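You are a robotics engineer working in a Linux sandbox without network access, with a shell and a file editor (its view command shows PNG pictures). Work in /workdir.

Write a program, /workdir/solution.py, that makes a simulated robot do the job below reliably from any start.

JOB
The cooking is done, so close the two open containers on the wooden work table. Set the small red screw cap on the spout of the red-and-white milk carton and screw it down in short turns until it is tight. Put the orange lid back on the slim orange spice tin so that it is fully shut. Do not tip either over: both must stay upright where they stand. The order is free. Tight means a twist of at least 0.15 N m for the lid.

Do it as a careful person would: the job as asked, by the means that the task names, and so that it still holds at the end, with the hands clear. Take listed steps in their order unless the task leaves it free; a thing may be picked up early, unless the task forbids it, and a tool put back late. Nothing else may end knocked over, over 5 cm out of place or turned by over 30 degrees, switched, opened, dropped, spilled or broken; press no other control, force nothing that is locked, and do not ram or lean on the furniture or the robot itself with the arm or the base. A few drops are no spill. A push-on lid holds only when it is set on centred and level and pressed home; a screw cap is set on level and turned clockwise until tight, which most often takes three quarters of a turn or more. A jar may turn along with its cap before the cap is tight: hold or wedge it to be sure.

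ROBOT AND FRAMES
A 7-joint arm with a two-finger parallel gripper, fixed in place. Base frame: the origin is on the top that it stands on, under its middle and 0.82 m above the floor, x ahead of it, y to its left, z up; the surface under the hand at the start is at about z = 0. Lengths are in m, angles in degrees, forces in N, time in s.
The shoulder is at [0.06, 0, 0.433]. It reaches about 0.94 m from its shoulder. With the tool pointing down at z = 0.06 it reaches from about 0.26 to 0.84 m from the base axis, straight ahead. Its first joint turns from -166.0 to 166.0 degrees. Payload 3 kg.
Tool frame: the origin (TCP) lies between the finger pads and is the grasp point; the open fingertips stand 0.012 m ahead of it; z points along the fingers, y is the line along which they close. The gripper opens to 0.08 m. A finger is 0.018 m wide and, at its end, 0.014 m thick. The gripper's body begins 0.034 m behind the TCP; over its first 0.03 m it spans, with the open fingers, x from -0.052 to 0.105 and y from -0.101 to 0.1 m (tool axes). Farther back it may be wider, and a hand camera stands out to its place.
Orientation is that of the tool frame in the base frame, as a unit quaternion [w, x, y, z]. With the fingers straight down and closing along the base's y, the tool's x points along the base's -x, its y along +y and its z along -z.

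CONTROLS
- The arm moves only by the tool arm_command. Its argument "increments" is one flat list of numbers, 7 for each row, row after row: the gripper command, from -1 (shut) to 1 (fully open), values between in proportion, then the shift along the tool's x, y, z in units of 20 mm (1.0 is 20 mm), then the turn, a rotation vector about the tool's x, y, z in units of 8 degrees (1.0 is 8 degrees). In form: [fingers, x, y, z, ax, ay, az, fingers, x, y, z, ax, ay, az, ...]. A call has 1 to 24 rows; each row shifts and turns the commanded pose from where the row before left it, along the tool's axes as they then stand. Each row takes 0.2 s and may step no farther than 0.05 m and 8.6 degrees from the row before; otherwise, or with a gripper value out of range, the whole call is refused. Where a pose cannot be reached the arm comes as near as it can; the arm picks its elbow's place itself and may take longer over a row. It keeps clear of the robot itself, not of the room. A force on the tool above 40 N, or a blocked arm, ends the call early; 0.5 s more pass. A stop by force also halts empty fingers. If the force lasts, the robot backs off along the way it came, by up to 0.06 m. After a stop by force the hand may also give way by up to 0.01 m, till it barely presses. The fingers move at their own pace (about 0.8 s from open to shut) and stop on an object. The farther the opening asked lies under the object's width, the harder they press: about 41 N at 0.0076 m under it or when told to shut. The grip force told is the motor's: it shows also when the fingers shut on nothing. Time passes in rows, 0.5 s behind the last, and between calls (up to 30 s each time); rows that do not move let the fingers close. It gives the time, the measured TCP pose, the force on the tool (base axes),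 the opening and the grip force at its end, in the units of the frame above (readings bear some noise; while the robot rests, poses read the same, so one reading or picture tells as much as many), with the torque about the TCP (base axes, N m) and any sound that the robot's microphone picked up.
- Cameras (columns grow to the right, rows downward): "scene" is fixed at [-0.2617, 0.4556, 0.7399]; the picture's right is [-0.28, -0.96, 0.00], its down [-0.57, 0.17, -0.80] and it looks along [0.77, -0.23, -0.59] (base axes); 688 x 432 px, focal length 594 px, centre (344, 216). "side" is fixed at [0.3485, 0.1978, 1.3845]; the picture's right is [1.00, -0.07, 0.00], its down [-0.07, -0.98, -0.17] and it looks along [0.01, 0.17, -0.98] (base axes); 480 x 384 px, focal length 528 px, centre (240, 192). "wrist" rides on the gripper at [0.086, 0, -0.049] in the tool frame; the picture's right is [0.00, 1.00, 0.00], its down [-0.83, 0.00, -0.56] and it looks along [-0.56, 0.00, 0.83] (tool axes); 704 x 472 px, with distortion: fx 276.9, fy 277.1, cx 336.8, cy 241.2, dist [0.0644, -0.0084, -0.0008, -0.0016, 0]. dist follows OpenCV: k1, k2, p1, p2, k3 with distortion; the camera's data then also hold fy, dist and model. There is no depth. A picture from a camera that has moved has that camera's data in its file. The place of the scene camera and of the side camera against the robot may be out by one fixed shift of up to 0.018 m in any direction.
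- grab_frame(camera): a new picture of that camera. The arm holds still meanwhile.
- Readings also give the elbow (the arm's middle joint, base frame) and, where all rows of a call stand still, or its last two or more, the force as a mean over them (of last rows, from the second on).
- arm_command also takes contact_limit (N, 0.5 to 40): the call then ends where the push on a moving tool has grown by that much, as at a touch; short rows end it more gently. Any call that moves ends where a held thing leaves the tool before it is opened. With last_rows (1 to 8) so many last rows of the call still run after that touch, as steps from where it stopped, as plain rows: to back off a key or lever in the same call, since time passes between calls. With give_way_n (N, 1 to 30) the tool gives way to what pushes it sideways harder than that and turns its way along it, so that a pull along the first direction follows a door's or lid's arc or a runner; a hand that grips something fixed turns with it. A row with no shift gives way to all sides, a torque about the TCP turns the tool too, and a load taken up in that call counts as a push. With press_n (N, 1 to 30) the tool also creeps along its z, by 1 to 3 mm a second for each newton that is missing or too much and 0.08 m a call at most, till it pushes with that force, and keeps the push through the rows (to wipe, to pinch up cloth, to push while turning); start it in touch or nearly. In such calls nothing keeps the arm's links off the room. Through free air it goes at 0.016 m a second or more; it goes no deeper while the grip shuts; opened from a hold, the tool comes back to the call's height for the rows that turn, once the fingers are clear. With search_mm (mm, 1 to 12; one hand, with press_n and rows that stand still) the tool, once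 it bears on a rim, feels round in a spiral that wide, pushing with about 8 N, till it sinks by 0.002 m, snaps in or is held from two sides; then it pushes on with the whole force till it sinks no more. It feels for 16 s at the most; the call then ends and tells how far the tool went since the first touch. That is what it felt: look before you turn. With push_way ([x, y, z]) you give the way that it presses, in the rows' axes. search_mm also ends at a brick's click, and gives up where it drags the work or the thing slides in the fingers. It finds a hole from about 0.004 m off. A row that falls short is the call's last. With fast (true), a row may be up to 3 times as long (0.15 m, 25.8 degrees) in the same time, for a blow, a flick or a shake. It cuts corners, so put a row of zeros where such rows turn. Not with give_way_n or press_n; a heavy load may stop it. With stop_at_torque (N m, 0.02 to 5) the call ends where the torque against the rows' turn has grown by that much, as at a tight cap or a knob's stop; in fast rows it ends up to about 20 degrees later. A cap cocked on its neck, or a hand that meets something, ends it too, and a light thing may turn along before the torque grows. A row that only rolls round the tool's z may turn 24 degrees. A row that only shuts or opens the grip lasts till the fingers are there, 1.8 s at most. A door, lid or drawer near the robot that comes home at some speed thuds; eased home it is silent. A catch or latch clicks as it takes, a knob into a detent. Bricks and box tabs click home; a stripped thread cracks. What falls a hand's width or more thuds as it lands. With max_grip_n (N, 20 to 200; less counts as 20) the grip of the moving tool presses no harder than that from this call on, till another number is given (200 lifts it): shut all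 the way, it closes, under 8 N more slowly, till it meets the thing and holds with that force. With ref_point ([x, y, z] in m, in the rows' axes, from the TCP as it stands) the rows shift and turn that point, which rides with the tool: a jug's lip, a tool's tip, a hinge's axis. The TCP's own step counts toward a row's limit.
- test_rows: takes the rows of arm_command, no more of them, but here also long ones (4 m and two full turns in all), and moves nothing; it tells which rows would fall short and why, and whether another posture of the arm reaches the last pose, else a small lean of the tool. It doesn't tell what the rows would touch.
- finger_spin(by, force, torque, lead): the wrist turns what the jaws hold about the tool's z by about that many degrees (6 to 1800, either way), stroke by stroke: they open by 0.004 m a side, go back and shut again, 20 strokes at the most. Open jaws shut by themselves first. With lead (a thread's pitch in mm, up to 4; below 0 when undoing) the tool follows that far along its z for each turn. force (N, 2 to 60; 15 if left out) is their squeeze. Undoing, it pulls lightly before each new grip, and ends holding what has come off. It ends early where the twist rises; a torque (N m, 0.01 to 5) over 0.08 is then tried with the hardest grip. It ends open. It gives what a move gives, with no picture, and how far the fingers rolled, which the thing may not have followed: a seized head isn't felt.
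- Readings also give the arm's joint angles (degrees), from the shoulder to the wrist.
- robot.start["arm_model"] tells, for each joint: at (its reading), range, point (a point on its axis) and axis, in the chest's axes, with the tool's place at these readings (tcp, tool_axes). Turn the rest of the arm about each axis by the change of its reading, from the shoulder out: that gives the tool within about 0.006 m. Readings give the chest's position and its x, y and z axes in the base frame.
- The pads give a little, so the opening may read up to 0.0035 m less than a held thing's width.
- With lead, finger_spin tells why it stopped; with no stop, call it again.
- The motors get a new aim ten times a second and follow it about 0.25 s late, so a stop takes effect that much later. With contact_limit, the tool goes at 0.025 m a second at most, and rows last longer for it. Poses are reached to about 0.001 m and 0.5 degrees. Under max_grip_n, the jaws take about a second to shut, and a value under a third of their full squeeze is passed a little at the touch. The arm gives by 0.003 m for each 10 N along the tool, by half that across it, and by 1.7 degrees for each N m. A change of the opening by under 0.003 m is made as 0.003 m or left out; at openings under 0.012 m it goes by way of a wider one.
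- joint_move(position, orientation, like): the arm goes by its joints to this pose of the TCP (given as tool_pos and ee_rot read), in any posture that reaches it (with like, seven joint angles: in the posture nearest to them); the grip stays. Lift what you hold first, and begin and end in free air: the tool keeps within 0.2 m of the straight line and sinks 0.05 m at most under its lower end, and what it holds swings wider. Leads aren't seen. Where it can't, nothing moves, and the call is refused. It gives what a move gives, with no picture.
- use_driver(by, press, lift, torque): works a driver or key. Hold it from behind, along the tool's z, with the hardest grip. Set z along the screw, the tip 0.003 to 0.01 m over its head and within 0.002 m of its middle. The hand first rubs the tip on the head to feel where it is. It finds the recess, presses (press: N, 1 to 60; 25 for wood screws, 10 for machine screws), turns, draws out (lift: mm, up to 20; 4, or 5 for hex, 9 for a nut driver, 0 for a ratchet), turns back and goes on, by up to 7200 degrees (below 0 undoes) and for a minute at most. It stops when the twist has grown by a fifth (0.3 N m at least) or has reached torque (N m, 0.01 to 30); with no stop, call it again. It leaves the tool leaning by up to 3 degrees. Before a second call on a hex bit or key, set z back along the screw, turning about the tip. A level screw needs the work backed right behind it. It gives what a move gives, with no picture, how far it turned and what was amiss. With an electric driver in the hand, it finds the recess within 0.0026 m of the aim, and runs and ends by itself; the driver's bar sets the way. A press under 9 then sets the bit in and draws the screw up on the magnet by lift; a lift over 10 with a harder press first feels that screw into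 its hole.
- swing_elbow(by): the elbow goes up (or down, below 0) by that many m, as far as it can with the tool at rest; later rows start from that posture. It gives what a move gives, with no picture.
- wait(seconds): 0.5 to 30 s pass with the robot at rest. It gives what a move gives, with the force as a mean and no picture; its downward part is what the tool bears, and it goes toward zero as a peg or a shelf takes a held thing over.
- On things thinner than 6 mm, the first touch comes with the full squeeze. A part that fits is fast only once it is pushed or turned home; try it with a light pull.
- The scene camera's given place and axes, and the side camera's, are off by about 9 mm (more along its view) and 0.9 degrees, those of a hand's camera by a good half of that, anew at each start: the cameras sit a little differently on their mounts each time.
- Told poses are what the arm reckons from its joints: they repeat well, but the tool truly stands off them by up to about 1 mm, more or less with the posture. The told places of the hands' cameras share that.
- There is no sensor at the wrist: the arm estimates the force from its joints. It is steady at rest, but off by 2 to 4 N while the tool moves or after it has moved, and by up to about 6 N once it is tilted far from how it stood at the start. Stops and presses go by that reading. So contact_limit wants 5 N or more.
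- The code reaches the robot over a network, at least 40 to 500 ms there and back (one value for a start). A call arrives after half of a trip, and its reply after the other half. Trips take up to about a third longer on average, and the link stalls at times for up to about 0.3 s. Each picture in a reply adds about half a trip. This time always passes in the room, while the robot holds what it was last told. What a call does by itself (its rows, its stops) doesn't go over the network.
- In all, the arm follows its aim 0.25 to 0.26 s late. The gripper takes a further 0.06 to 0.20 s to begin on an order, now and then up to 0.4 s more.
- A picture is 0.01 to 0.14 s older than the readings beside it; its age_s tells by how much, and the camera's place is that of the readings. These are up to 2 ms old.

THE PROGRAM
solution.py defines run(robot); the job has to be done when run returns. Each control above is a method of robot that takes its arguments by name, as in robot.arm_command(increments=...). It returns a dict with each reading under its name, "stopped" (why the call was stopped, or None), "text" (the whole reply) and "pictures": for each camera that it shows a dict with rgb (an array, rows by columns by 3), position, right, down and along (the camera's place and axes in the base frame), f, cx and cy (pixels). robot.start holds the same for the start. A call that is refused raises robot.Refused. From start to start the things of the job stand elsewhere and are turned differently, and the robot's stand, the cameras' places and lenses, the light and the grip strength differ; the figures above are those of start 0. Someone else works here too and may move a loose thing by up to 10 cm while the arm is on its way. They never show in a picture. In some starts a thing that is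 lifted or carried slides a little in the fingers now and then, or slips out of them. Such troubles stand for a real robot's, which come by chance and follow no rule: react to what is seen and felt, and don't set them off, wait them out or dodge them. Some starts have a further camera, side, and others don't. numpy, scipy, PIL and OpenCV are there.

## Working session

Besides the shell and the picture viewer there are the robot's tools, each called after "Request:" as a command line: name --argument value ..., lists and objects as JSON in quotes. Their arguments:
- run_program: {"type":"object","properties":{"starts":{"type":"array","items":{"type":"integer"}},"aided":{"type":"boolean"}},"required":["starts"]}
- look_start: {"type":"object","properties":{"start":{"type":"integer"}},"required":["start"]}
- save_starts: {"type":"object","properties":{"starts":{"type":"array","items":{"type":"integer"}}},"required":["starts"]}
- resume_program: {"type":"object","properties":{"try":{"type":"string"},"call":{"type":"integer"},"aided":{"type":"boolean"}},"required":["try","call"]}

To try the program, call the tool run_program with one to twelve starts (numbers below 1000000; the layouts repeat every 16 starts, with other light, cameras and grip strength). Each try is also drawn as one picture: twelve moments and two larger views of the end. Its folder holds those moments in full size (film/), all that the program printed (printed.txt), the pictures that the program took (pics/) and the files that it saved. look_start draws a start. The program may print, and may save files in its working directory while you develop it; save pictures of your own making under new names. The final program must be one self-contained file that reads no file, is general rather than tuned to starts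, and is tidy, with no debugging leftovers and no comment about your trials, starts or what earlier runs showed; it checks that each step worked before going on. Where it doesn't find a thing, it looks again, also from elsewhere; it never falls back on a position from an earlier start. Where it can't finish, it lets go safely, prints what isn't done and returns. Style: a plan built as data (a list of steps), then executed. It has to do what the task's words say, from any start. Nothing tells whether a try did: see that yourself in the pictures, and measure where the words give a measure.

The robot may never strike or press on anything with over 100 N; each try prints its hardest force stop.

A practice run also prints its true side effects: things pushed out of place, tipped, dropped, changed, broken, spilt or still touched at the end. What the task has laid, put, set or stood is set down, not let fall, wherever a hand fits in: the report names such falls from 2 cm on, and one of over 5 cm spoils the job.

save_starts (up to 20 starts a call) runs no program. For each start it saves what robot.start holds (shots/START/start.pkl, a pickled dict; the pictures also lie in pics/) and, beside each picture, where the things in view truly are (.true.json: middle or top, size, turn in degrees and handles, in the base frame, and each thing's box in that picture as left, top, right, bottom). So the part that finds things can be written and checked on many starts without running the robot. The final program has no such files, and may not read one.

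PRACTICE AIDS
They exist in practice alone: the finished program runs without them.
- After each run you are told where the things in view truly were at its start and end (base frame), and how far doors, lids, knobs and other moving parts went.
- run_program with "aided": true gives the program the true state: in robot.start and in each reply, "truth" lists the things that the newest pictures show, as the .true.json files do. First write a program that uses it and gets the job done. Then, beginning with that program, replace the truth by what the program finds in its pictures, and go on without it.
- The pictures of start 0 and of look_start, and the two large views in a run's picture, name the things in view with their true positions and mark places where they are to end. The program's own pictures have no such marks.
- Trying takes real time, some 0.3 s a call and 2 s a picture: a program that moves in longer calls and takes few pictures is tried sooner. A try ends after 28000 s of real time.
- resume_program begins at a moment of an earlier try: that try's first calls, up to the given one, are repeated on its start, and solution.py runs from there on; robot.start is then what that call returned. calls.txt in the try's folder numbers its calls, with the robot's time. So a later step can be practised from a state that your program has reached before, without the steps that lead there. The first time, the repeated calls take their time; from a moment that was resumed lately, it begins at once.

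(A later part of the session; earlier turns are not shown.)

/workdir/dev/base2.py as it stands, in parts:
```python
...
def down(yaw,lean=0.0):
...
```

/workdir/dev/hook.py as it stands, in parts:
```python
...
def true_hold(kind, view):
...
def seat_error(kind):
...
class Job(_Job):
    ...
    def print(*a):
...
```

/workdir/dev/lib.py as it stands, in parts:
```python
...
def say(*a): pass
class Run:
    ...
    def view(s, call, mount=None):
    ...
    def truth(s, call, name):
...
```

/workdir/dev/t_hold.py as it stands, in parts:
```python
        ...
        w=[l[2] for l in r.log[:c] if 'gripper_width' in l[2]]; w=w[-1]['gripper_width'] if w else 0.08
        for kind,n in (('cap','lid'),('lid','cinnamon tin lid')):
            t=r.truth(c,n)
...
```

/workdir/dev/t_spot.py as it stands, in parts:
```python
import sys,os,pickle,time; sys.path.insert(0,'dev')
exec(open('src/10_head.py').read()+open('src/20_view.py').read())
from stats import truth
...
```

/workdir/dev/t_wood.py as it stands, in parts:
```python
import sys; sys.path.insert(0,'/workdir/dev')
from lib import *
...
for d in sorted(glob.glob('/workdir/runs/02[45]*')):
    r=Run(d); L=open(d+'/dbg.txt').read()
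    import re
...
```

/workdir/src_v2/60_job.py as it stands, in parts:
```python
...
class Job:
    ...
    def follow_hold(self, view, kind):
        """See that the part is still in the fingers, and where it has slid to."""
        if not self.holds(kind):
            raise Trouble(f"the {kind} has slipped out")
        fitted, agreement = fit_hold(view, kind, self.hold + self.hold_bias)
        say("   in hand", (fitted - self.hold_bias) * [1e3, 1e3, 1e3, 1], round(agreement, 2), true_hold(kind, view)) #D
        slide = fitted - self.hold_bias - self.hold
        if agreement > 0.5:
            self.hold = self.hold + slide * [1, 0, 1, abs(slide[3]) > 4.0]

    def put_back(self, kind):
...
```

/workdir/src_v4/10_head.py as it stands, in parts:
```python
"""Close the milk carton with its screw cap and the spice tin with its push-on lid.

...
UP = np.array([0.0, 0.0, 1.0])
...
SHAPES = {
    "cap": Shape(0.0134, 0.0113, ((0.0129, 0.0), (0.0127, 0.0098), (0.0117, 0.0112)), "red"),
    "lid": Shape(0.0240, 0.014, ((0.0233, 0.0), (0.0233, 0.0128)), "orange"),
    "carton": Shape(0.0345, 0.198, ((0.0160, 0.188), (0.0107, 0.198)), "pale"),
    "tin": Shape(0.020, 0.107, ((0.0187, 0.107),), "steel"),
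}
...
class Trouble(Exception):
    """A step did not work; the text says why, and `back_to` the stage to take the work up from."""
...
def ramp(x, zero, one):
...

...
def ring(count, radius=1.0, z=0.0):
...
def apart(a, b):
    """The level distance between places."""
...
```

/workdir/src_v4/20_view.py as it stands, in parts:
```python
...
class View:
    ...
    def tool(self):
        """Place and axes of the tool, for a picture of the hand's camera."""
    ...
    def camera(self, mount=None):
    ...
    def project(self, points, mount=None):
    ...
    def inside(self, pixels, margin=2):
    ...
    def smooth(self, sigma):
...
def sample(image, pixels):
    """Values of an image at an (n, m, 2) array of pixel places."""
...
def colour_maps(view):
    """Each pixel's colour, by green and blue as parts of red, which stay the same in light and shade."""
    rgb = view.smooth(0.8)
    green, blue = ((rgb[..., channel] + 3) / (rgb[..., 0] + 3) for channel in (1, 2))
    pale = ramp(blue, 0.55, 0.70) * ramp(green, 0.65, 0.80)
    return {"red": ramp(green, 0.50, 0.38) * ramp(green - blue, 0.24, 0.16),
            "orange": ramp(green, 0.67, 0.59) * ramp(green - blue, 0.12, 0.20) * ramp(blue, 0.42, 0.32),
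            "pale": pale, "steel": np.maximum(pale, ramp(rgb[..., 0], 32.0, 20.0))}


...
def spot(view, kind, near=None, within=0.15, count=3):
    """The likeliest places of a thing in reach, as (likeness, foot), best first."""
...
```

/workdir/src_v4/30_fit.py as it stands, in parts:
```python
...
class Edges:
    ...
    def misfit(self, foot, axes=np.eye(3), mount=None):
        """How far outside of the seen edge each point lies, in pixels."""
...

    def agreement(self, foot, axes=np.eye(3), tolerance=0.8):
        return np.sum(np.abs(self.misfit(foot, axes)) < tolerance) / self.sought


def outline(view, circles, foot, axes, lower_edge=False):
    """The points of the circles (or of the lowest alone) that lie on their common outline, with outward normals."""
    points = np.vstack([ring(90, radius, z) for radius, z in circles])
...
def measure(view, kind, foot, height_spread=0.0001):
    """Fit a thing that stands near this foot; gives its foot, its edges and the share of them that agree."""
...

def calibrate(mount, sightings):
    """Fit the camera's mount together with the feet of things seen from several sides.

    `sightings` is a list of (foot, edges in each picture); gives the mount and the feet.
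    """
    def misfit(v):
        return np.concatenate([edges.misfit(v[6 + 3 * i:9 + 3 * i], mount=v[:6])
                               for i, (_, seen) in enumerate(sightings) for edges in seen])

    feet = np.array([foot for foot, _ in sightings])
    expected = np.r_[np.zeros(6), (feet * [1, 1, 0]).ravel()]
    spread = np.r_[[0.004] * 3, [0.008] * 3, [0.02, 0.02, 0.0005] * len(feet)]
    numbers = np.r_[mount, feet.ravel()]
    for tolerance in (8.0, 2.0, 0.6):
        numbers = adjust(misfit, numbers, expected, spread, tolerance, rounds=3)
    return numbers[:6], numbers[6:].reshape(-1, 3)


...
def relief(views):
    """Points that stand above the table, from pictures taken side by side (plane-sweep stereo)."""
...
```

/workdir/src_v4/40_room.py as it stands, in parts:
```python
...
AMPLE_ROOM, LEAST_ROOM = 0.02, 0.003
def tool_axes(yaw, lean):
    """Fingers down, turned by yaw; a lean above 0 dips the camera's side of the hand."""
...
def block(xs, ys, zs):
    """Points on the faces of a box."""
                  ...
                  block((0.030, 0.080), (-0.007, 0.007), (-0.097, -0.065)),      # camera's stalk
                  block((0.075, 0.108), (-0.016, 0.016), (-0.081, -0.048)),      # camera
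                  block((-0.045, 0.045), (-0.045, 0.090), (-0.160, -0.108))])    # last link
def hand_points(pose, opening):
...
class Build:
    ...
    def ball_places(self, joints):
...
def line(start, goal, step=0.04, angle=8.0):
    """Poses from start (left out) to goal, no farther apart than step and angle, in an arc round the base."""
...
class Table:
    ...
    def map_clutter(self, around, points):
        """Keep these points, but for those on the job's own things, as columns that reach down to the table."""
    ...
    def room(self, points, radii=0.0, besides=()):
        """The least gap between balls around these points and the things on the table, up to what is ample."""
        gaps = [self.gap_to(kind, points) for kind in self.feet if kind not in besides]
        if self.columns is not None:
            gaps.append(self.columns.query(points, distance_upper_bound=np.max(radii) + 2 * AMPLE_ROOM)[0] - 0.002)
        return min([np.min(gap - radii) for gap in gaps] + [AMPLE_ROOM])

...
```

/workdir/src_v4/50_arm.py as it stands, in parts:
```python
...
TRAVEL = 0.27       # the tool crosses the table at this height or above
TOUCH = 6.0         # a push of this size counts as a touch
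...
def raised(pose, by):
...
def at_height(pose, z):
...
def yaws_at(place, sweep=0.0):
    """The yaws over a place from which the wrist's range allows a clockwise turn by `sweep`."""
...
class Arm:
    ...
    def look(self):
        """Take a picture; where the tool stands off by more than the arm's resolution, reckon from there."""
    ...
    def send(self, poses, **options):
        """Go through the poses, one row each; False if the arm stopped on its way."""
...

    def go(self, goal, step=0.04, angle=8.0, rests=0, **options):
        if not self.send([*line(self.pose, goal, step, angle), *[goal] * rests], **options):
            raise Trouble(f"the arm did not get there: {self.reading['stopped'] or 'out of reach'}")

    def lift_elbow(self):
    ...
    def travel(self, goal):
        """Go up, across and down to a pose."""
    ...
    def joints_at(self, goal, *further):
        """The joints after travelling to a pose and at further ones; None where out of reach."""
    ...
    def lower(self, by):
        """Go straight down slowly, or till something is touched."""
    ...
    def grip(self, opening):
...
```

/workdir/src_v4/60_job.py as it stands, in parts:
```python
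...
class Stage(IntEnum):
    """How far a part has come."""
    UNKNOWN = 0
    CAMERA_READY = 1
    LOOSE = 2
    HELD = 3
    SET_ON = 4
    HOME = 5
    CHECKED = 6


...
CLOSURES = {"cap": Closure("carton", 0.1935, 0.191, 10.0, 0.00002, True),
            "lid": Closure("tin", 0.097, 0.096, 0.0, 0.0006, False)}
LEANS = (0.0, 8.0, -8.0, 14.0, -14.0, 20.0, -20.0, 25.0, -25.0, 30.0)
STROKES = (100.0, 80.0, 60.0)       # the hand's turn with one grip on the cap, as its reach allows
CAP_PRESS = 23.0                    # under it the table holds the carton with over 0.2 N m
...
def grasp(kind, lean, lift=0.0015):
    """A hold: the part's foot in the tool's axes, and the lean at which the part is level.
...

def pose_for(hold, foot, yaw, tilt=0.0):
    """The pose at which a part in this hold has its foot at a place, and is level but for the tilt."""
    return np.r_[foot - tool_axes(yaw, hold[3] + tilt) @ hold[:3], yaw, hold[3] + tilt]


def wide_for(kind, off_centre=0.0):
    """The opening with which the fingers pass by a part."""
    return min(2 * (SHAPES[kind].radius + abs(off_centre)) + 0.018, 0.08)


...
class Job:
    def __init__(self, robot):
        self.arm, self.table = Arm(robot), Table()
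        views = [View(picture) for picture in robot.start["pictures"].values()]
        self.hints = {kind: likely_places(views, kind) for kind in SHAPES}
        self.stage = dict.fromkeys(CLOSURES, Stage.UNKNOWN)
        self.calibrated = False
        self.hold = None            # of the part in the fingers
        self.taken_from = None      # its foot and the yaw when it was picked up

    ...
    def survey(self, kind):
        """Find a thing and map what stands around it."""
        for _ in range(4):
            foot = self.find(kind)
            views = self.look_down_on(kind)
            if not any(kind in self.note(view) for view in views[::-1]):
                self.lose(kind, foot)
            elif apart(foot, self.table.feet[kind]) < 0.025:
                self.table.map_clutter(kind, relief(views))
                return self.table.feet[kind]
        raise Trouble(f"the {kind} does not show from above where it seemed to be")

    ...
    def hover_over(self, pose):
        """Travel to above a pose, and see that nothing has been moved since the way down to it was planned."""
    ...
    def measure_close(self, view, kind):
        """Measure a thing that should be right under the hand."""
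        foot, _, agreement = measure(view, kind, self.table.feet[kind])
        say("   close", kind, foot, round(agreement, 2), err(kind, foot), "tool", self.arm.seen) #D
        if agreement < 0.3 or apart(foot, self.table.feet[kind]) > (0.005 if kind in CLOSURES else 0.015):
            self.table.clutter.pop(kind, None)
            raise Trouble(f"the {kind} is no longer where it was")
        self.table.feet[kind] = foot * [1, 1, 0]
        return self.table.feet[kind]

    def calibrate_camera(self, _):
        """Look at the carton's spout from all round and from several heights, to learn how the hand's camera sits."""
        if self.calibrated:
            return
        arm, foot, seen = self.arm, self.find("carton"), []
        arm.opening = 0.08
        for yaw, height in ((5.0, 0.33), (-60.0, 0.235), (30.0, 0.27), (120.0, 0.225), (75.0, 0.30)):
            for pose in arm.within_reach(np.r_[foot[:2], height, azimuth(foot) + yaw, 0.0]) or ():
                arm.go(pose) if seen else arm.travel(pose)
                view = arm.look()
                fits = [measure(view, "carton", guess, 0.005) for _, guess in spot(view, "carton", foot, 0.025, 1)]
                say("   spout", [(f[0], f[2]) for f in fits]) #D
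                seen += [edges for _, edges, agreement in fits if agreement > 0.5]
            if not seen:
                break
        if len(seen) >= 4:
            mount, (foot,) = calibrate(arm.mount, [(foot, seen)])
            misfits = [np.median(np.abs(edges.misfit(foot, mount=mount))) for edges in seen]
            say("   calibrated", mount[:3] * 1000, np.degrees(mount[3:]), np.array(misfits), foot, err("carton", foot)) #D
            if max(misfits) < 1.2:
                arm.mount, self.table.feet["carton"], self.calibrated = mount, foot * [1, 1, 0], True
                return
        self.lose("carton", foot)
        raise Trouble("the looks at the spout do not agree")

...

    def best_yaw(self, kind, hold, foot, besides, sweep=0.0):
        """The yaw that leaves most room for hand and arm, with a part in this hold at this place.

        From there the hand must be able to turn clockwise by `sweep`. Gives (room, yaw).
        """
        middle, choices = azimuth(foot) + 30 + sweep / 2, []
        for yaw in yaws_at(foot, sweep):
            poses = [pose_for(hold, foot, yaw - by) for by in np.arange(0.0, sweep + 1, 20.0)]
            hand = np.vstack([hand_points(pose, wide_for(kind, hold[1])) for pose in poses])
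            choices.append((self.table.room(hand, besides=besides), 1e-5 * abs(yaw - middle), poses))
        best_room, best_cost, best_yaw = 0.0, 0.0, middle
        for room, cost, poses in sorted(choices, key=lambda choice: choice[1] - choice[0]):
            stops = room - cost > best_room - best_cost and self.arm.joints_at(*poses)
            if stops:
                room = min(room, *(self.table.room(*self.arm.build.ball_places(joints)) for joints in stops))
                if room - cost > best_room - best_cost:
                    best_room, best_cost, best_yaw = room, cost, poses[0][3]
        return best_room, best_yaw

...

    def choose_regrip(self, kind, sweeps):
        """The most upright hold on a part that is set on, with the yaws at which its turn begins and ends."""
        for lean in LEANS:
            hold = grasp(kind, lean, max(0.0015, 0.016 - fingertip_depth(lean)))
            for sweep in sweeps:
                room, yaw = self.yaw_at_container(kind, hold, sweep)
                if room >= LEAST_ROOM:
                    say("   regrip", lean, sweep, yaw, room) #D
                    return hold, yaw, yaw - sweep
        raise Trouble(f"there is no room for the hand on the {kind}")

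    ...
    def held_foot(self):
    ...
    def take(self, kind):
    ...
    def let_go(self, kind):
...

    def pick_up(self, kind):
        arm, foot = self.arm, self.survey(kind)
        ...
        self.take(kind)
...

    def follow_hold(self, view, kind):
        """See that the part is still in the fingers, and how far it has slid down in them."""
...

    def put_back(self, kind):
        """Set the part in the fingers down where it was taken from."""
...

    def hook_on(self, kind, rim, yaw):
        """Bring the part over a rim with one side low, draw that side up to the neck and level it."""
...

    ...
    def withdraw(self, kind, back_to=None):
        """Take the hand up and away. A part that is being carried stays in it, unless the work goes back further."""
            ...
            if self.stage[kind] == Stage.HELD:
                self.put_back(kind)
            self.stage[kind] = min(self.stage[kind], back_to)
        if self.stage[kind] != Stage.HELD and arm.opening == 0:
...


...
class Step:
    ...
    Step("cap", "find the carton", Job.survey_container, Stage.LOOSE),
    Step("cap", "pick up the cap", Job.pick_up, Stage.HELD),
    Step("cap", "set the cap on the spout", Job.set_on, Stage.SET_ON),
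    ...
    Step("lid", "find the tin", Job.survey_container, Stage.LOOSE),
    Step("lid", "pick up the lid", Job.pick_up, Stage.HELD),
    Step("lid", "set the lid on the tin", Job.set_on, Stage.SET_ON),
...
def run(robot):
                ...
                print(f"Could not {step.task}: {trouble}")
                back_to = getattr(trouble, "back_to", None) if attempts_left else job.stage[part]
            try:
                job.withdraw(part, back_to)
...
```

View /workdir/v/a.png

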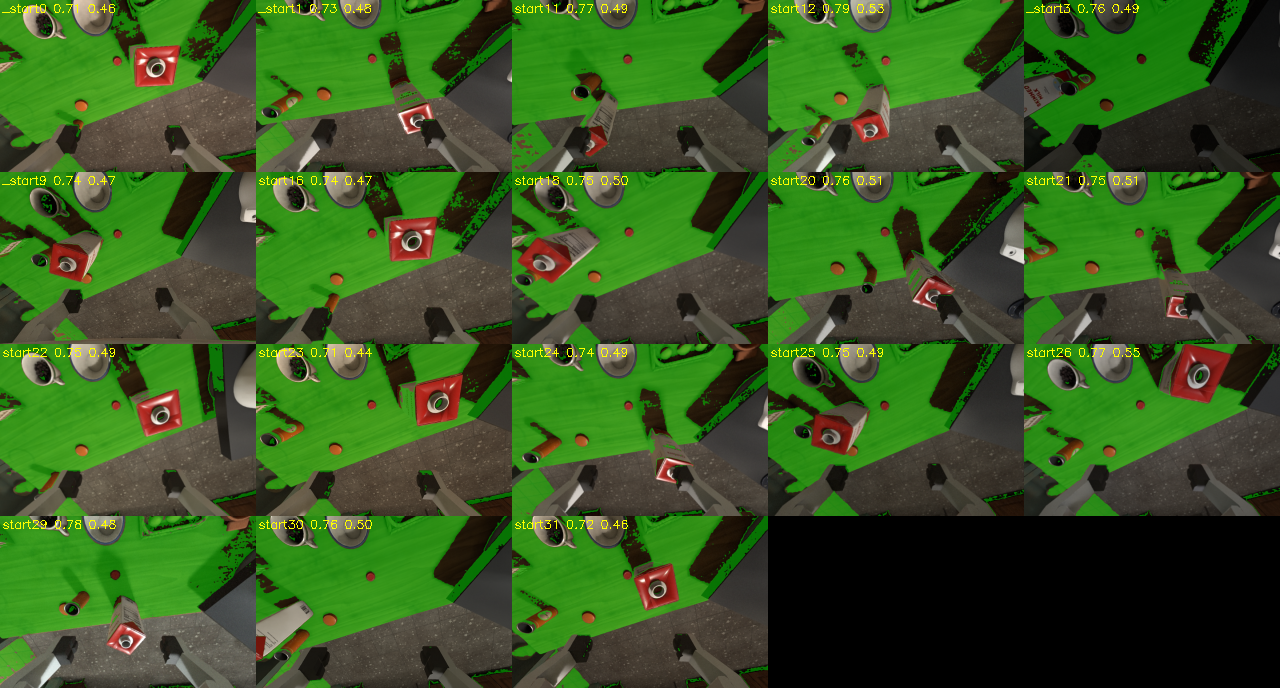

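```bash
cd /workdir && cat > dev/t_agree.py <<'E'
import sys; sys.path.insert(0,'/workdir/dev')
from lib import *
import re
rows=[]
for d in sorted(glob.glob('/workdir/runs/02[345]*')):
    r=Run(d)
    for m in re.finditer(r'\[(\d+)\]    close (\w+)',open(d+'/dbg.txt').read()):
        c,kind=int(m.group(1)),m.group(2); t=r.truth(c,{'carton':'milk carton','tin':'cinnamon tin','cap':'lid','lid':'cinnamon tin lid'}[kind])
        if not t or t['tilt']>5: continue
        v=r.view(c); f=np.r_[t['centre'][:2],0]
        foot,e,a=measure(v,kind,f); dist=np.linalg.norm(v.camera()[0]-f-SHAPES[kind].height*UP)
        tol=max(0.8,0.0006*277/dist)
        # a wrong place
        f2,e2,a2=measure(v,kind,f+[0.05,0.02,0])
        rows.append((list(SHAPES).index(kind),dist,a,e.agreement(foot,tolerance=tol),len(e.points)/e.sought,e2.agreement(f2,tolerance=tol) if a2 else 0))
R=np.array(rows)
for i,k in enumerate(SHAPES):
    S=R[R[:,0]==i]; print(k,len(S),'old',np.percentile(S[:,2],[0,2,10,50]),'new',np.percentile(S[:,3],[0,2,10,50]),'found',np.percentile(S[:,4],[0,2,10,50]),'wrong',np.percentile(S[:,5],[50,90,100]))
E
python dev/t_agree.py
```

```text
cap 88 old [0.3936 0.4306 0.5    0.8043] new [0.4574 0.5539 0.6598 0.9468] found [0.4787 0.6277 0.7804 0.9891] wrong [0.     0.     0.1809]
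lid 119 old [0.2174 0.2648 0.337  0.663 ] new [0.3696 0.3735 0.4435 0.8152] found [0.3696 0.41   0.5    0.9674] wrong [0.   0.   0.25]
carton 38 old [0.75   0.7788 0.848  1.    ] new [0.7826 0.7955 0.8578 1.    ] found [0.7935 0.8147 0.9109 1.    ] wrong [0.2609 0.3696 0.4022]
tin 22 old [0.3778 0.4011 0.4456 0.4944] new [0.3889 0.4262 0.4789 0.5667] found [0.3889 0.4309 0.4889 0.6   ] wrong [0. 0. 0.]
```

```bash
cd /workdir && python - <<'E'
def sub(f,a,b,n=1):
    s=open(f).read(); assert s.count(a)==n,(f,a,s.count(a)); open(f,'w').write(s.replace(a,b))
f='src/20_view.py'
sub(f,'''            "pale": pale, "steel": np.maximum(pale, ramp(rgb[..., 0], 32.0, 20.0))}
''','''            "wood": ramp(green, 0.62, 0.66) * ramp(blue, 0.70, 0.64),
            "pale": pale, "steel": np.maximum(pale, ramp(rgb[..., 0], 32.0, 20.0))}


def bare_places(view, around):
    """Places near a part, nearest first, at which the picture shows nothing but the table's wood."""
    places = around + np.vstack([ring(16, distance) for distance in (0.03, 0.06, 0.09, 0.12, 0.16)])
    patches = places[:, None] + np.r_[ring(6, 0.015), ring(12, 0.035)]
    pixels, told = view.project(patches), apart(patches, around) > 0.03
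    wood = sample(colour_maps(view)["wood"], pixels) * view.inside(pixels)
    return places[np.sum(wood * told, 1) > 0.85 * told.sum(1)]
''')
f='src/30_fit.py'
sub(f,'''    def agreement(self, foot, axes=np.eye(3), tolerance=0.8):
        return np.sum(np.abs(self.misfit(foot, axes)) < tolerance) / self.sought
''','''    def agreement(self, foot, axes=np.eye(3), tolerance=0.8):
        """The share of the outline that was found within so many pixels, or within half a millimetre."""
        distances = np.linalg.norm(foot + self.points @ axes.T - self.view.told_place, axis=1)
        limits = np.maximum(tolerance, 0.0005 * self.view.focal[0] / distances)
        return np.sum(np.abs(self.misfit(foot, axes)) < limits) / self.sought
''')
sub(f,'''def calibrate(mount, sightings):''','''def hollowness(view, kind, foot):
    """How much darker a part is just within its edge than on it: near 0 for its top, well above for its inside."""
    shape, red = SHAPES[kind], view.smooth(0.5)[..., 0]
    rings = np.array([ring(48, shape.radius - inset, shape.height) for inset in (0.0017, 0.0045)])
    edge, within = sample(red, view.project(foot + rings))
    return 1 - np.quantile(within / edge, 0.3)


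def calibrate(mount, sightings):''')
f='src/60_job.py'
sub(f,'''                fits = [measure(view, "carton", guess, 0.005) for _, guess in spot(view, "carton", foot, 0.025, 1)]
                say("   spout", [(f[0], f[2]) for f in fits]) #D
                seen += [edges for _, edges, agreement in fits if agreement > 0.5]
''','''                guesses = [foot] + [guess for _, guess in spot(view, "carton", foot, 0.025, 1)]
                _, edges, agreement = max((measure(view, "carton", guess, 0.005) for guess in guesses),
                                          key=lambda fit: fit[2])
                say("   spout", _, agreement) #D
                seen += [edges] * bool(agreement > 0.5)
''')
sub(f,'''                seen += [edges] * bool(agreement > 0.5)
''','''                if agreement > 0.5:
                    seen.append(edges)
''')
sub(f,"if agreement < 0.3 or apart(foot, self.table.feet[kind]) > (0.005","if agreement < 0.25 or apart(foot, self.table.feet[kind]) > (0.005")
E
python dev/t_hold.py; cat > dev/t_hollow.py <<'E'
import sys; sys.path.insert(0,'/workdir/dev')
from lib import *
rows=[]
for d in sorted(sum([glob.glob('/workdir/runs/'+p) for p in sys.argv[1:]],[])):
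    try: r=Run(d)
    except Exception as e: continue
    for c in r.file:
        for kind,n in (('cap','lid'),('lid','cinnamon tin lid')):
            t=r.truth(c,n)
            if not t or t['centre'][2]>0.008 or 3<t['tilt']<177: continue
            p=r.log[c-1][2]['pictures'].get('wrist')
            if p is None: continue
            s=np.array(p['position'])-t['centre']; dist=np.linalg.norm(s)
            if not 0.3<dist<0.42 or s[2]/dist<0.9: continue
            v=r.view(c); foot,e,a=measure(v,kind,np.r_[t['centre'][:2],0])
            if a>0.6: rows.append((kind=='lid',t['tilt']>90,hollowness(v,kind,foot),a,int(d.split('start')[1]),c))
R=np.array(rows,float)
for k in (0,1):
    for o in (0,1):
        S=R[(R[:,0]==k)&(R[:,1]==o)]
        if len(S): print(['cap','lid'][k],['upright','over'][o],len(S),np.percentile(S[:,2],[0,5,50,95,100]),'agree',S[:,3].min(),S[np.argsort(S[:,2]*(1 if o else -1))[:3],4:].tolist())
E
python dev/t_hollow.py '02[0345]*'
```

```text
seated 230 [-1.4127 -0.8586 -0.494   1.5169  2.3572] [0.3333 0.6021 0.7833 0.9762]
colour [0.4507 0.4874 0.6937 0.9474]
not seated 80
[[ 0.9286  0.1958  0.204   0.      0.7885]
 [ 0.9286  0.1959  0.204   0.      0.7937]
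 [ 0.8571  0.1956  0.204   0.      0.7966]
 [ 0.881   0.1955  0.204   0.      0.8091]
 [ 0.6279  0.195   0.201   0.      1.    ]
 [ 0.3902  0.1921  0.209  10.      0.5259]
 [ 0.875   0.1958  0.202   0.      1.    ]]
cap upright 167 [nan nan nan nan nan] agree 0.6086956521739131 [[12.0, 9.0], [5.0, 19.0], [7.0, 25.0]]
cap over 22 [0.2586 0.2844 0.4221 0.4806 0.4957] agree 0.6086956521739131 [[9.0, 84.0], [22.0, 359.0], [22.0, 363.0]]
lid upright 288 [-0.1629 -0.1473 -0.085  -0.0437 -0.0217] agree 0.6086956521739131 [[30.0, 242.0], [30.0, 41.0], [30.0, 43.0]]<string>:339: RuntimeWarning: divide by zero encountered in divide
<string>:339: RuntimeWarning: invalid value encountered in divide
```

```bash
cd /workdir && sed -i 's|    edge, within = sample(red, view.project(foot + rings))|    edge, within = sample(red, view.project(foot + rings)) + 3|' src/30_fit.py && python dev/t_hollow.py '02[0345]*'
```

```text
cap upright 167 [-0.1649 -0.1166 -0.0608 -0.011   0.0206] agree 0.6086956521739131 [[12.0, 9.0], [5.0, 19.0], [1.0, 13.0]]
cap over 22 [0.2512 0.2766 0.4067 0.4666 0.4811] agree 0.6086956521739131 [[9.0, 84.0], [22.0, 359.0], [22.0, 363.0]]
lid upright 288 [-0.16   -0.1438 -0.0829 -0.0427 -0.0212] agree 0.6086956521739131 [[30.0, 242.0], [30.0, 43.0], [30.0, 41.0]]
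```

```bash
cd /workdir && python - <<'E'
def sub(f,a,b,n=1):
    s=open(f).read(); assert s.count(a)==n,(f,a,s.count(a)); open(f,'w').write(s.replace(a,b))
def between(f,a,b,new):
    s=open(f).read(); i=s.index(a); j=s.index(b,i); open(f,'w').write(s[:i]+new+s[j:])
f='src/40_room.py'
sub(f,"block((0.075, 0.108), (-0.016, 0.016), (-0.081, -0.048)),      # camera","block((0.075, 0.108), (-0.016, 0.016), (-0.081, -0.048)),      # camera")
sub(f,'''        if self.columns is not None:
''','''        if np.any(radii):
            gaps.append(points[:, 2])
        if self.columns is not None:
''')
f='src/50_arm.py'
sub(f,'''    def go(self, goal, step=0.04, angle=8.0, rests=0, **options):
        if not self.send([*line(self.pose, goal, step, angle), *[goal] * rests], **options):
            raise Trouble(f"the arm did not get there: {self.reading['stopped'] or 'out of reach'}")
''','''    def go_through(self, poses, **options):
        if not self.send(poses, **options):
            raise Trouble(f"the arm did not get there: {self.reading['stopped'] or 'out of reach'}")

    def go(self, goal, step=0.04, angle=8.0, rests=0, **options):
        self.go_through([*line(self.pose, goal, step, angle), *[goal] * rests], **options)
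''')
f='src/60_job.py'
sub(f,'''    HELD = 3
    SET_ON = 4
    HOME = 5
    CHECKED = 6
''','''    UPRIGHT = 3
    IN_THE_OPEN = 4
    HELD = 5
    SET_ON = 6
    HOME = 7
    CHECKED = 8
''')
sub(f,"25.0, -25.0, 30.0)\n","25.0, -25.0, 30.0, -35.0, -45.0)\nTIPS = ((33.0, -55.0), (30.0, -40.0))       # the hand's leans before and after each tip that turns a part over\n")
sub(f,'''def wide_for(''','''def swing(middle, yaw, leans, reach, count=13):
    """Poses from one lean to another, in which the fingers point at a place that lies `reach` ahead of them."""
    return [np.r_[middle - reach * tool_axes(yaw, lean)[:, 2], yaw, lean] for lean in np.linspace(*leans, count)]


def wide_for(''')
sub(f,'''        self.hold = None            # of the part in the fingers
''','''        self.overhead = []          # the latest pictures from above a thing
        self.hold = None            # of the part in the fingers
''')
sub(f,'''                self.table.map_clutter(kind, relief(views))
''','''                self.overhead = views
                self.table.map_clutter(kind, relief(views))
''')
between(f,"    def best_yaw(","    def choose_regrip(",'''    def room_for_hand(self, way, opening, besides):
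        return self.table.room(np.vstack([hand_points(pose, opening) for pose in way]), besides=besides)

    def room_for_arm(self, way):
        """The room of wrist and forearm along a way; none where it is out of reach."""
        stops = self.arm.joints_at(*way)
        return min(self.table.room(*self.arm.build.ball_places(joints)) for joints in stops) if stops else 0.0

    def best_yaw(self, way_at, yaws, opening, besides):
        """The yaw at which a way (a list of poses) leaves most room for hand and arm; gives (room, yaw)."""
        handiest = np.mean(yaws) - 20
        choices = [(self.room_for_hand(way_at(yaw), opening, besides), 1e-5 * abs(yaw - handiest), yaw) for yaw in yaws]
        best_room, best_cost, best_yaw = 0.0, 0.0, handiest
        for room, cost, yaw in sorted(choices, key=lambda choice: choice[1] - choice[0]):
            if room - cost > best_room - best_cost:
                room = min(room, self.room_for_arm(way_at(yaw)))
            if room - cost > best_room - best_cost:
                best_room, best_cost, best_yaw = room, cost, yaw
        return best_room, best_yaw

    def yaw_on_table(self, kind, hold, foot):
        return self.best_yaw(lambda yaw: [pose_for(hold, foot, yaw)], yaws_at(foot), wide_for(kind, hold[1]), (kind,))

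    def yaw_at_container(self, kind, hold, sweep=0.0):
        """The best yaw with the part on its container, from which the hand can turn clockwise by `sweep`."""
        container = CLOSURES[kind].container
        seat = self.table.feet[container] + CLOSURES[kind].home * UP
        return self.best_yaw(lambda yaw: [pose_for(centred(hold), seat, yaw - by) for by in np.arange(0, sweep + 1, 20)],
                             yaws_at(seat, sweep), wide_for(kind), (kind, container))

    def yaw_for_carrying(self, kind, hold):
        """The best yaw for picking a part up; the room given is that both there and at its container."""
        room, yaw = self.yaw_on_table(kind, hold, self.table.feet[kind])
        return (min(room, self.yaw_at_container(kind, hold)[0]) if room >= LEAST_ROOM else room), yaw

    def yaw_for_turning_over(self, kind, foot):
        middle = foot + SHAPES[kind].radius * UP
        return self.best_yaw(lambda yaw: swing(middle, yaw, TIPS[0], 0.008, 5), yaws_at(foot)[::2], wide_for(kind), (kind,))

    def best_hold(self, kind, yaw_for):
        """The hold that is most upright and has most room by the measure of `yaw_for`; gives (merit, hold, yaw).

        In a tight place the hand may stand off centre: one finger then shoves the part to the middle.
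        """
        slack, best = 0.036 - SHAPES[kind].radius, (0.0, None, None)
        for lean in LEANS:
            for off_centre in (0.0, slack, -slack):
                hold = grasp(kind, lean) + [0, off_centre, 0, 0]
                worth = (1 - 0.012 * abs(lean)) * (0.7 if off_centre else 1.0) / AMPLE_ROOM
                room, yaw = yaw_for(hold) if worth * AMPLE_ROOM > best[0] else (0.0, None)
                say("   lean", lean, round(off_centre, 3), "room", round(room, 4), "yaw", round(yaw)) if room > 0 else None #D
                if room >= LEAST_ROOM and worth * room > best[0]:
                    best = (worth * room, hold, yaw)
        return best

    def best_place(self, kind, hold, yaw, room_at):
        """The nearest bare place that is roomier than a part's own by the measure of `room_at`, or None.

        Gives it with whether the hand, as it stands when it grips, has a clear way there along the table.
        """
        foot, choices = self.table.feet[kind], []
        for place in bare_places(self.overhead[0], foot):
            way = line(pose_for(hold, foot, yaw), pose_for(centred(hold), place, yaw), 0.015)
            blocked = [self.room_for_hand([pose], wide_for(kind), (kind,)) < LEAST_ROOM for pose in way]
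            if not blocked[-1]:
                choices.append((0.03 * apart(place, foot) + 0.005 * any(blocked), place, way, not any(blocked)))
        best_merit, best = room_at(foot), None
        for cost, place, way, clear in sorted(choices, key=lambda choice: choice[0]):
            if AMPLE_ROOM - cost > best_merit and self.room_for_arm(way if clear else way[-1:]) >= LEAST_ROOM:
                merit = room_at(place) - cost
                if merit > best_merit:
                    best_merit, best = merit, (place, clear)
        return best

''')
sub(f,'''def pose_for(''','''def centred(hold):
    """A hold as it is once the fingers have shut."""
    return hold * [1, 0, 1, 1]


def pose_for(''')
between(f,"    def pick_up(","    def follow_hold(",'''    def seize(self, kind, hold, yaw):
        """Come down on a part that lies on the table, following it by sight, and grip it."""
        arm, foot = self.arm, self.table.feet[kind]
        say("  grasp", hold, yaw) #D
        arm.opening = wide_for(kind, hold[1])
        self.hover_over(pose_for(hold, foot, yaw))
        for height in (0.12, 0.06, 0.022):
            arm.go(raised(pose_for(hold, foot, yaw), height), 0.02)
            foot = self.measure_close(arm.look(), kind)
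        arm.go(pose_for(hold, foot, yaw), 0.004, contact_limit=TOUCH + 2)
        self.measure_close(arm.look(), kind)
        self.take(kind)
        view = arm.look()
        place, axes = view.tool()
        self.hold = centred(np.r_[(foot - place) @ axes, arm.seen[4]])
        say("   hold", self.hold * [1e3, 1e3, 1e3, 1], true_hold(kind, view), arm.reading["joint angles"]) #D
        self.taken_from = self.held_foot() * [1, 1, 0], yaw

    def put_down(self, kind, foot, yaw, way_is_clear=False):
        """Set the part in the fingers on the table; by way of the travel height, unless the way along it is clear."""
        arm = self.arm
        if way_is_clear:
            arm.go(raised(arm.pose, 0.004))
            arm.go(pose_for(self.hold, foot + 0.004 * UP, yaw), 0.012)
        else:
            arm.travel(pose_for(self.hold, foot + 0.012 * UP, yaw))
        arm.lower(arm.pose[2] - pose_for(self.hold, foot, yaw)[2])
        self.let_go(kind)
        self.stage[kind], self.table.feet[kind] = Stage.LOOSE, foot

    def move_part(self, kind, room_at):
        """Move a part to where it has more room by the measure of `room_at`; False if there is no such place."""
        _, hold, yaw = self.best_hold(kind, lambda hold: self.yaw_on_table(kind, hold, self.table.feet[kind]))
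        choice = None if hold is None else self.best_place(kind, hold, yaw, room_at)
        say("  move to", choice) #D
        if choice:
            self.seize(kind, hold, yaw)
            self.stage[kind] = Stage.HELD
            self.put_down(kind, choice[0], yaw, way_is_clear=choice[1])
        return bool(choice)

    def turn_over(self, kind, yaw):
        """Tip a part up on its edge, take it anew from the other side while it stands there, and tip it on over."""
        arm, shape = self.arm, SHAPES[kind]
        self.seize(kind, grasp(kind, TIPS[0][0]), yaw)
        middle = self.held_foot() + shape.height / 2 * UP
        on_edge, lifted = (middle * [1, 1, 0] + height * UP for height in (shape.radius, shape.radius + 0.005))
        arm.go_through(swing(lifted, yaw, TIPS[0], np.linalg.norm(middle - arm.seen[:3])))
        arm.lower(0.007)
        say("   on edge", arm.seen, arm.reading["wrist_force"], seat_error(kind), arm.reading["joint angles"]) #D
        arm.grip(2 * shape.radius + 0.007)
        say("   let go", seat_error(kind)) #D
        arm.go_through(swing(on_edge, yaw, (TIPS[0][1], TIPS[1][0]), 0.009))
        say("   swung", seat_error(kind)) #D
        self.take(kind)
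        arm.go_through(swing(lifted, yaw, TIPS[1], 0.009))
        arm.lower(shape.radius)
        say("   tipped", arm.seen, arm.reading["wrist_force"], seat_error(kind)) #D
        self.let_go(kind)

    def turn_upright(self, kind):
        """Find a part, and see that it lies open side down."""
        for _ in range(6):
            foot = self.survey(kind)
            say("   hollowness", [round(hollowness(view, kind, foot), 2) for view in self.overhead]) #D
            if np.median([hollowness(view, kind, foot) for view in self.overhead]) < 0.12:
                return
            room, yaw = self.yaw_for_turning_over(kind, foot)
            say("   turning room", room, yaw) #D
            if room > 0.7 * AMPLE_ROOM or not self.move_part(kind, lambda place: self.yaw_for_turning_over(kind, place)[0]):
                if room < 2 * LEAST_ROOM:
                    raise Trouble(f"there is no room to turn the {kind} over")
                self.turn_over(kind, yaw)
        raise Trouble(f"the {kind} does not come to lie right side up")

    def bring_into_open(self, kind):
        """Where its surroundings would force a slanted, shallow grip on a part, move it away from them."""
        merit, ideal, _ = self.best_hold(kind, lambda hold: self.yaw_at_container(kind, hold))
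        if ideal is None:
            raise Trouble(f"there is no room for the hand at the {CLOSURES[kind].container}")
        if self.best_hold(kind, lambda hold: self.yaw_for_carrying(kind, hold))[0] < 0.85 * merit:
            self.move_part(kind, lambda place: self.yaw_on_table(kind, ideal, place)[0])

    def pick_up(self, kind):
        _, hold, yaw = self.best_hold(kind, lambda hold: self.yaw_for_carrying(kind, hold))
        if hold is None:
            raise Trouble(f"there is no room for the hand at the {kind}")
        self.seize(kind, hold, yaw)
        self.stage[kind] = Stage.HELD
        del self.table.feet[kind]
        self.arm.go(at_height(self.arm.pose, TRAVEL), 0.02)
        self.follow_hold(self.arm.look(), kind)

''')
between(f,"    def put_back(","    def hook_on(","")
sub(f,"                self.put_back(kind)\n","                self.put_down(kind, *self.taken_from)\n")
sub(f,'''    Step("cap", "pick up the cap"''','''    Step("cap", "see that the cap lies right side up", Job.turn_upright, Stage.UPRIGHT),
    Step("cap", "bring the cap into the open", Job.bring_into_open, Stage.IN_THE_OPEN),
    Step("cap", "pick up the cap"''')
sub(f,'''    Step("lid", "pick up the lid"''','''    Step("lid", "see that the lid lies right side up", Job.turn_upright, Stage.UPRIGHT),
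    Step("lid", "bring the lid into the open", Job.bring_into_open, Stage.IN_THE_OPEN),
    Step("lid", "pick up the lid"''')
sub(f,'''                back_to = getattr(trouble, "back_to", None) if attempts_left else job.stage[part]
''','''                if step.gives <= Stage.HELD:
                    back_to = Stage.LOOSE
                else:
                    back_to = getattr(trouble, "back_to", None) if attempts_left else job.stage[part]
''')
E
cat > dev/x_flip.py <<'E'

def _run(robot):
    job = Job(robot); arm = job.arm
    job.calibrate_camera(None); job.survey('carton'); job.survey('tin')
    for kind in ('cap', 'lid'):
        job.stage[kind] = Stage.LOOSE
        foot = job.survey(kind)
        room, yaw = job.yaw_for_turning_over(kind, foot)
        say('FLIP room', room, yaw)
        if room < 0.014:
            job.move_part(kind, lambda place: job.yaw_for_turning_over(kind, place)[0])
            foot = job.survey(kind); room, yaw = job.yaw_for_turning_over(kind, foot)
            say('FLIP room', room, yaw)
        if room > 0.01:
            job.turn_over(kind, yaw)
            job.turn_upright(kind)
            say('FLIP done', seat_error(kind))
    job.withdraw('lid')
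E
./build.sh dev dev/x_flip.py; python - <<'E'
import sys; sys.path.insert(0,'/workdir/dev')
from lib import *
r=Run('025_start22')
for c in range(408,446):
    t=r.truth(c,'lid')
    if t: print(c,t['centre'],t['tilt'])
E
```

```text
1459 solution.py
408 [0.319, -0.052, 0.204] 180
409 [0.319, -0.052, 0.204] 180
410 [0.319, -0.052, 0.204] 180
411 [0.319, -0.052, 0.204] 180
412 [0.319, -0.052, 0.204] 180
413 [0.319, -0.052, 0.204] 180
414 [0.319, -0.052, 0.204] 180
415 [0.319, -0.052, 0.204] 180
416 [0.319, -0.052, 0.204] 180
417 [0.319, -0.052, 0.204] 180
418 [0.319, -0.052, 0.204] 180
419 [0.319, -0.052, 0.204] 180
420 [0.319, -0.052, 0.204] 180
421 [0.319, -0.052, 0.204] 180
422 [0.319, -0.052, 0.204] 180
423 [0.319, -0.052, 0.204] 180
424 [0.319, -0.052, 0.204] 180
425 [0.319, -0.052, 0.204] 180
426 [0.319, -0.052, 0.204] 180
427 [0.319, -0.052, 0.204] 180
428 [0.319, -0.052, 0.204] 180
429 [0.319, -0.052, 0.204] 180
430 [0.319, -0.052, 0.204] 180
431 [0.319, -0.052, 0.204] 180
432 [0.319, -0.052, 0.204] 180
433 [0.319, -0.052, 0.204] 180
434 [0.319, -0.052, 0.204] 180
435 [0.319, -0.052, 0.204] 180
436 [0.319, -0.052, 0.204] 180
437 [0.319, -0.052, 0.204] 180
438 [0.319, -0.052, 0.204] 180
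439 [0.319, -0.052, 0.204] 180
440 [0.319, -0.052, 0.204] 180
441 [0.319, -0.052, 0.204] 180
442 [0.319, -0.052, 0.204] 180
443 [0.319, -0.052, 0.204] 180
444 [0.319, -0.052, 0.204] 180
445 [0.319, -0.052, 0.204] 180
```

Request:
run_program --starts '[2,4]' --aided true

```text
start 2: the program ran to its end; ended at 265 s after 175 calls; force stops 0; side effects: none; picture: runs/027_start2/film.png
truly, at the start (base frame, m): milk carton middle [0.506, 0.337, 0.099], turned -120.0 degrees; cinnamon tin middle [0.619, 0.479, 0.054], turned 134.0 degrees; glazed bowl middle [0.47, 0.166, 0.025], turned -42.0 degrees; lid middle [0.375, 0.262, 0.006], turned 135.0 degrees; green-banded coffee cup middle [0.574, 0.239, 0.029], turned 165.0 degrees; unshelled almond middle [0.366, 0.082, 0.015], turned -131.0 degrees; unshelled almond middle [0.389, 0.06, 0.015], turned -137.0 degrees; unshelled almond middle [0.418, 0.034, 0.015], turned -135.0 degrees; unshelled almond middle [0.331, 0.048, 0.015], turned -131.0 degrees; unshelled almond middle [0.358, 0.024, 0.015], turned -145.0 degrees; almond basket middle [0.357, 0.025, 0.015], turned -135.0 degrees; coffee mill wheel middle [0.633, -0.082, 0.183], turned to 0.0 degrees (shut 0.0, open 360.0); unshelled almond middle [0.38, -0.001, 0.015], turned -131.0 degrees; unshelled almond middle [0.299, 0.017, 0.015], turned -126.0 degrees; unshelled almond middle [0.325, -0.009, 0.015], turned -143.0 degrees; cinnamon tin lid middle [0.453, 0.481, 0.007], turned 135.0 degrees
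truly, at the end (base frame, m): milk carton middle [0.506, 0.337, 0.099], turned -120.0 degrees; cinnamon tin middle [0.619, 0.479, 0.054], turned 134.0 degrees; cinnamon tin lid middle [0.42, 0.549, 0.007], turned 20.0 degrees; chocolate box middle [0.689, 0.385, 0.05], turned -127.0 degrees; lid middle [0.32, 0.291, 0.006], turned 148.0 degrees; green-banded coffee cup middle [0.574, 0.239, 0.029], turned 165.0 degrees; noodle box middle [0.781, 0.463, 0.06], turned -141.0 degrees; glazed bowl middle [0.47, 0.166, 0.025], turned -42.0 degrees; brass weight middle [0.788, 0.244, 0.014], turned -135.0 degrees; brass weight middle [0.813, 0.269, 0.018], turned -135.0 degrees
truly, parts that move: coffee mill wheel turns from 0 (shut) to 360 (open) degrees: 0 at the start, 0 to 0 on the way, 0 at the end
Traceback (most recent call last):
  File "solution.py", line 1434, in run
    _run(Tap(robot))
    ~~~~^^^^^^^^^^^^
  File "solution.py", line 1456, in _run
    job.turn_over(kind, yaw)
    ~~~~~~~~~~~~~^^^^^^^^^^^
  File "solution.py", line 1086, in turn_over
    self.take(kind)
    ~~~~~~~~~^^^^^^
  File "solution.py", line 1026, in take
    raise Trouble(f"the fingers shut to {width:.3f} m, not on the {kind}")
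<run_path>.Trouble: the fingers shut to 0.000 m, not on the lid

start 4: the program ran to its end; ended at 274 s after 198 calls; force stops 0; side effects: none; picture: runs/027_start4/film.png
truly, at the start (base frame, m): milk carton middle [0.188, 0.256, 0.099], turned -81.0 degrees; cinnamon tin middle [0.298, 0.387, 0.054], turned 115.0 degrees
truly, at the end (base frame, m): milk carton middle [0.188, 0.256, 0.099], turned -81.0 degrees; cinnamon tin middle [0.298, 0.387, 0.054], turned 115.0 degrees; cinnamon tin lid middle [0.415, 0.49, 0.007], turned -44.0 degrees; lid middle [0.515, 0.494, 0.006], turned -150.0 degrees; left table drawer middle [0.429, 0.327, -0.13], slid to 0.0 (shut 0.0, open 0.328); chocolate box middle [0.654, 0.35, 0.05], turned -127.0 degrees; green-banded coffee cup middle [0.538, 0.204, 0.029], turned 165.0 degrees; noodle box middle [0.746, 0.428, 0.06], turned -141.0 degrees; glazed bowl middle [0.435, 0.131, 0.025], turned -42.0 degrees; brass weight middle [0.753, 0.209, 0.014], turned -135.0 degrees; brass weight middle [0.778, 0.233, 0.018], turned -135.0 degrees; brass weight middle [0.81, 0.265, 0.022], turned -135.0 degrees; unshelled almond middle [0.33, 0.047, 0.015], turned -131.0 degrees; brass weight middle [0.849, 0.304, 0.03], turned -135.0 degrees; unshelled almond middle [0.354, 0.025, 0.015], turned -137.0 degrees
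truly, parts that move: left table drawer slides from 0 (shut) to 328 (open) mm: 0 at the start, 0 to 0 on the way, 0 at the end
Traceback (most recent call last):
  File "solution.py", line 1434, in run
    _run(Tap(robot))
    ~~~~^^^^^^^^^^^^
  File "solution.py", line 1456, in _run
    job.turn_over(kind, yaw)
    ~~~~~~~~~~~~~^^^^^^^^^^^
  File "solution.py", line 1086, in turn_over
    self.take(kind)
    ~~~~~~~~~^^^^^^
  File "solution.py", line 1026, in take
    raise Trouble(f"the fingers shut to {width:.3f} m, not on the {kind}")
<run_path>.Trouble: the fingers shut to 0.000 m, not on the lid
```

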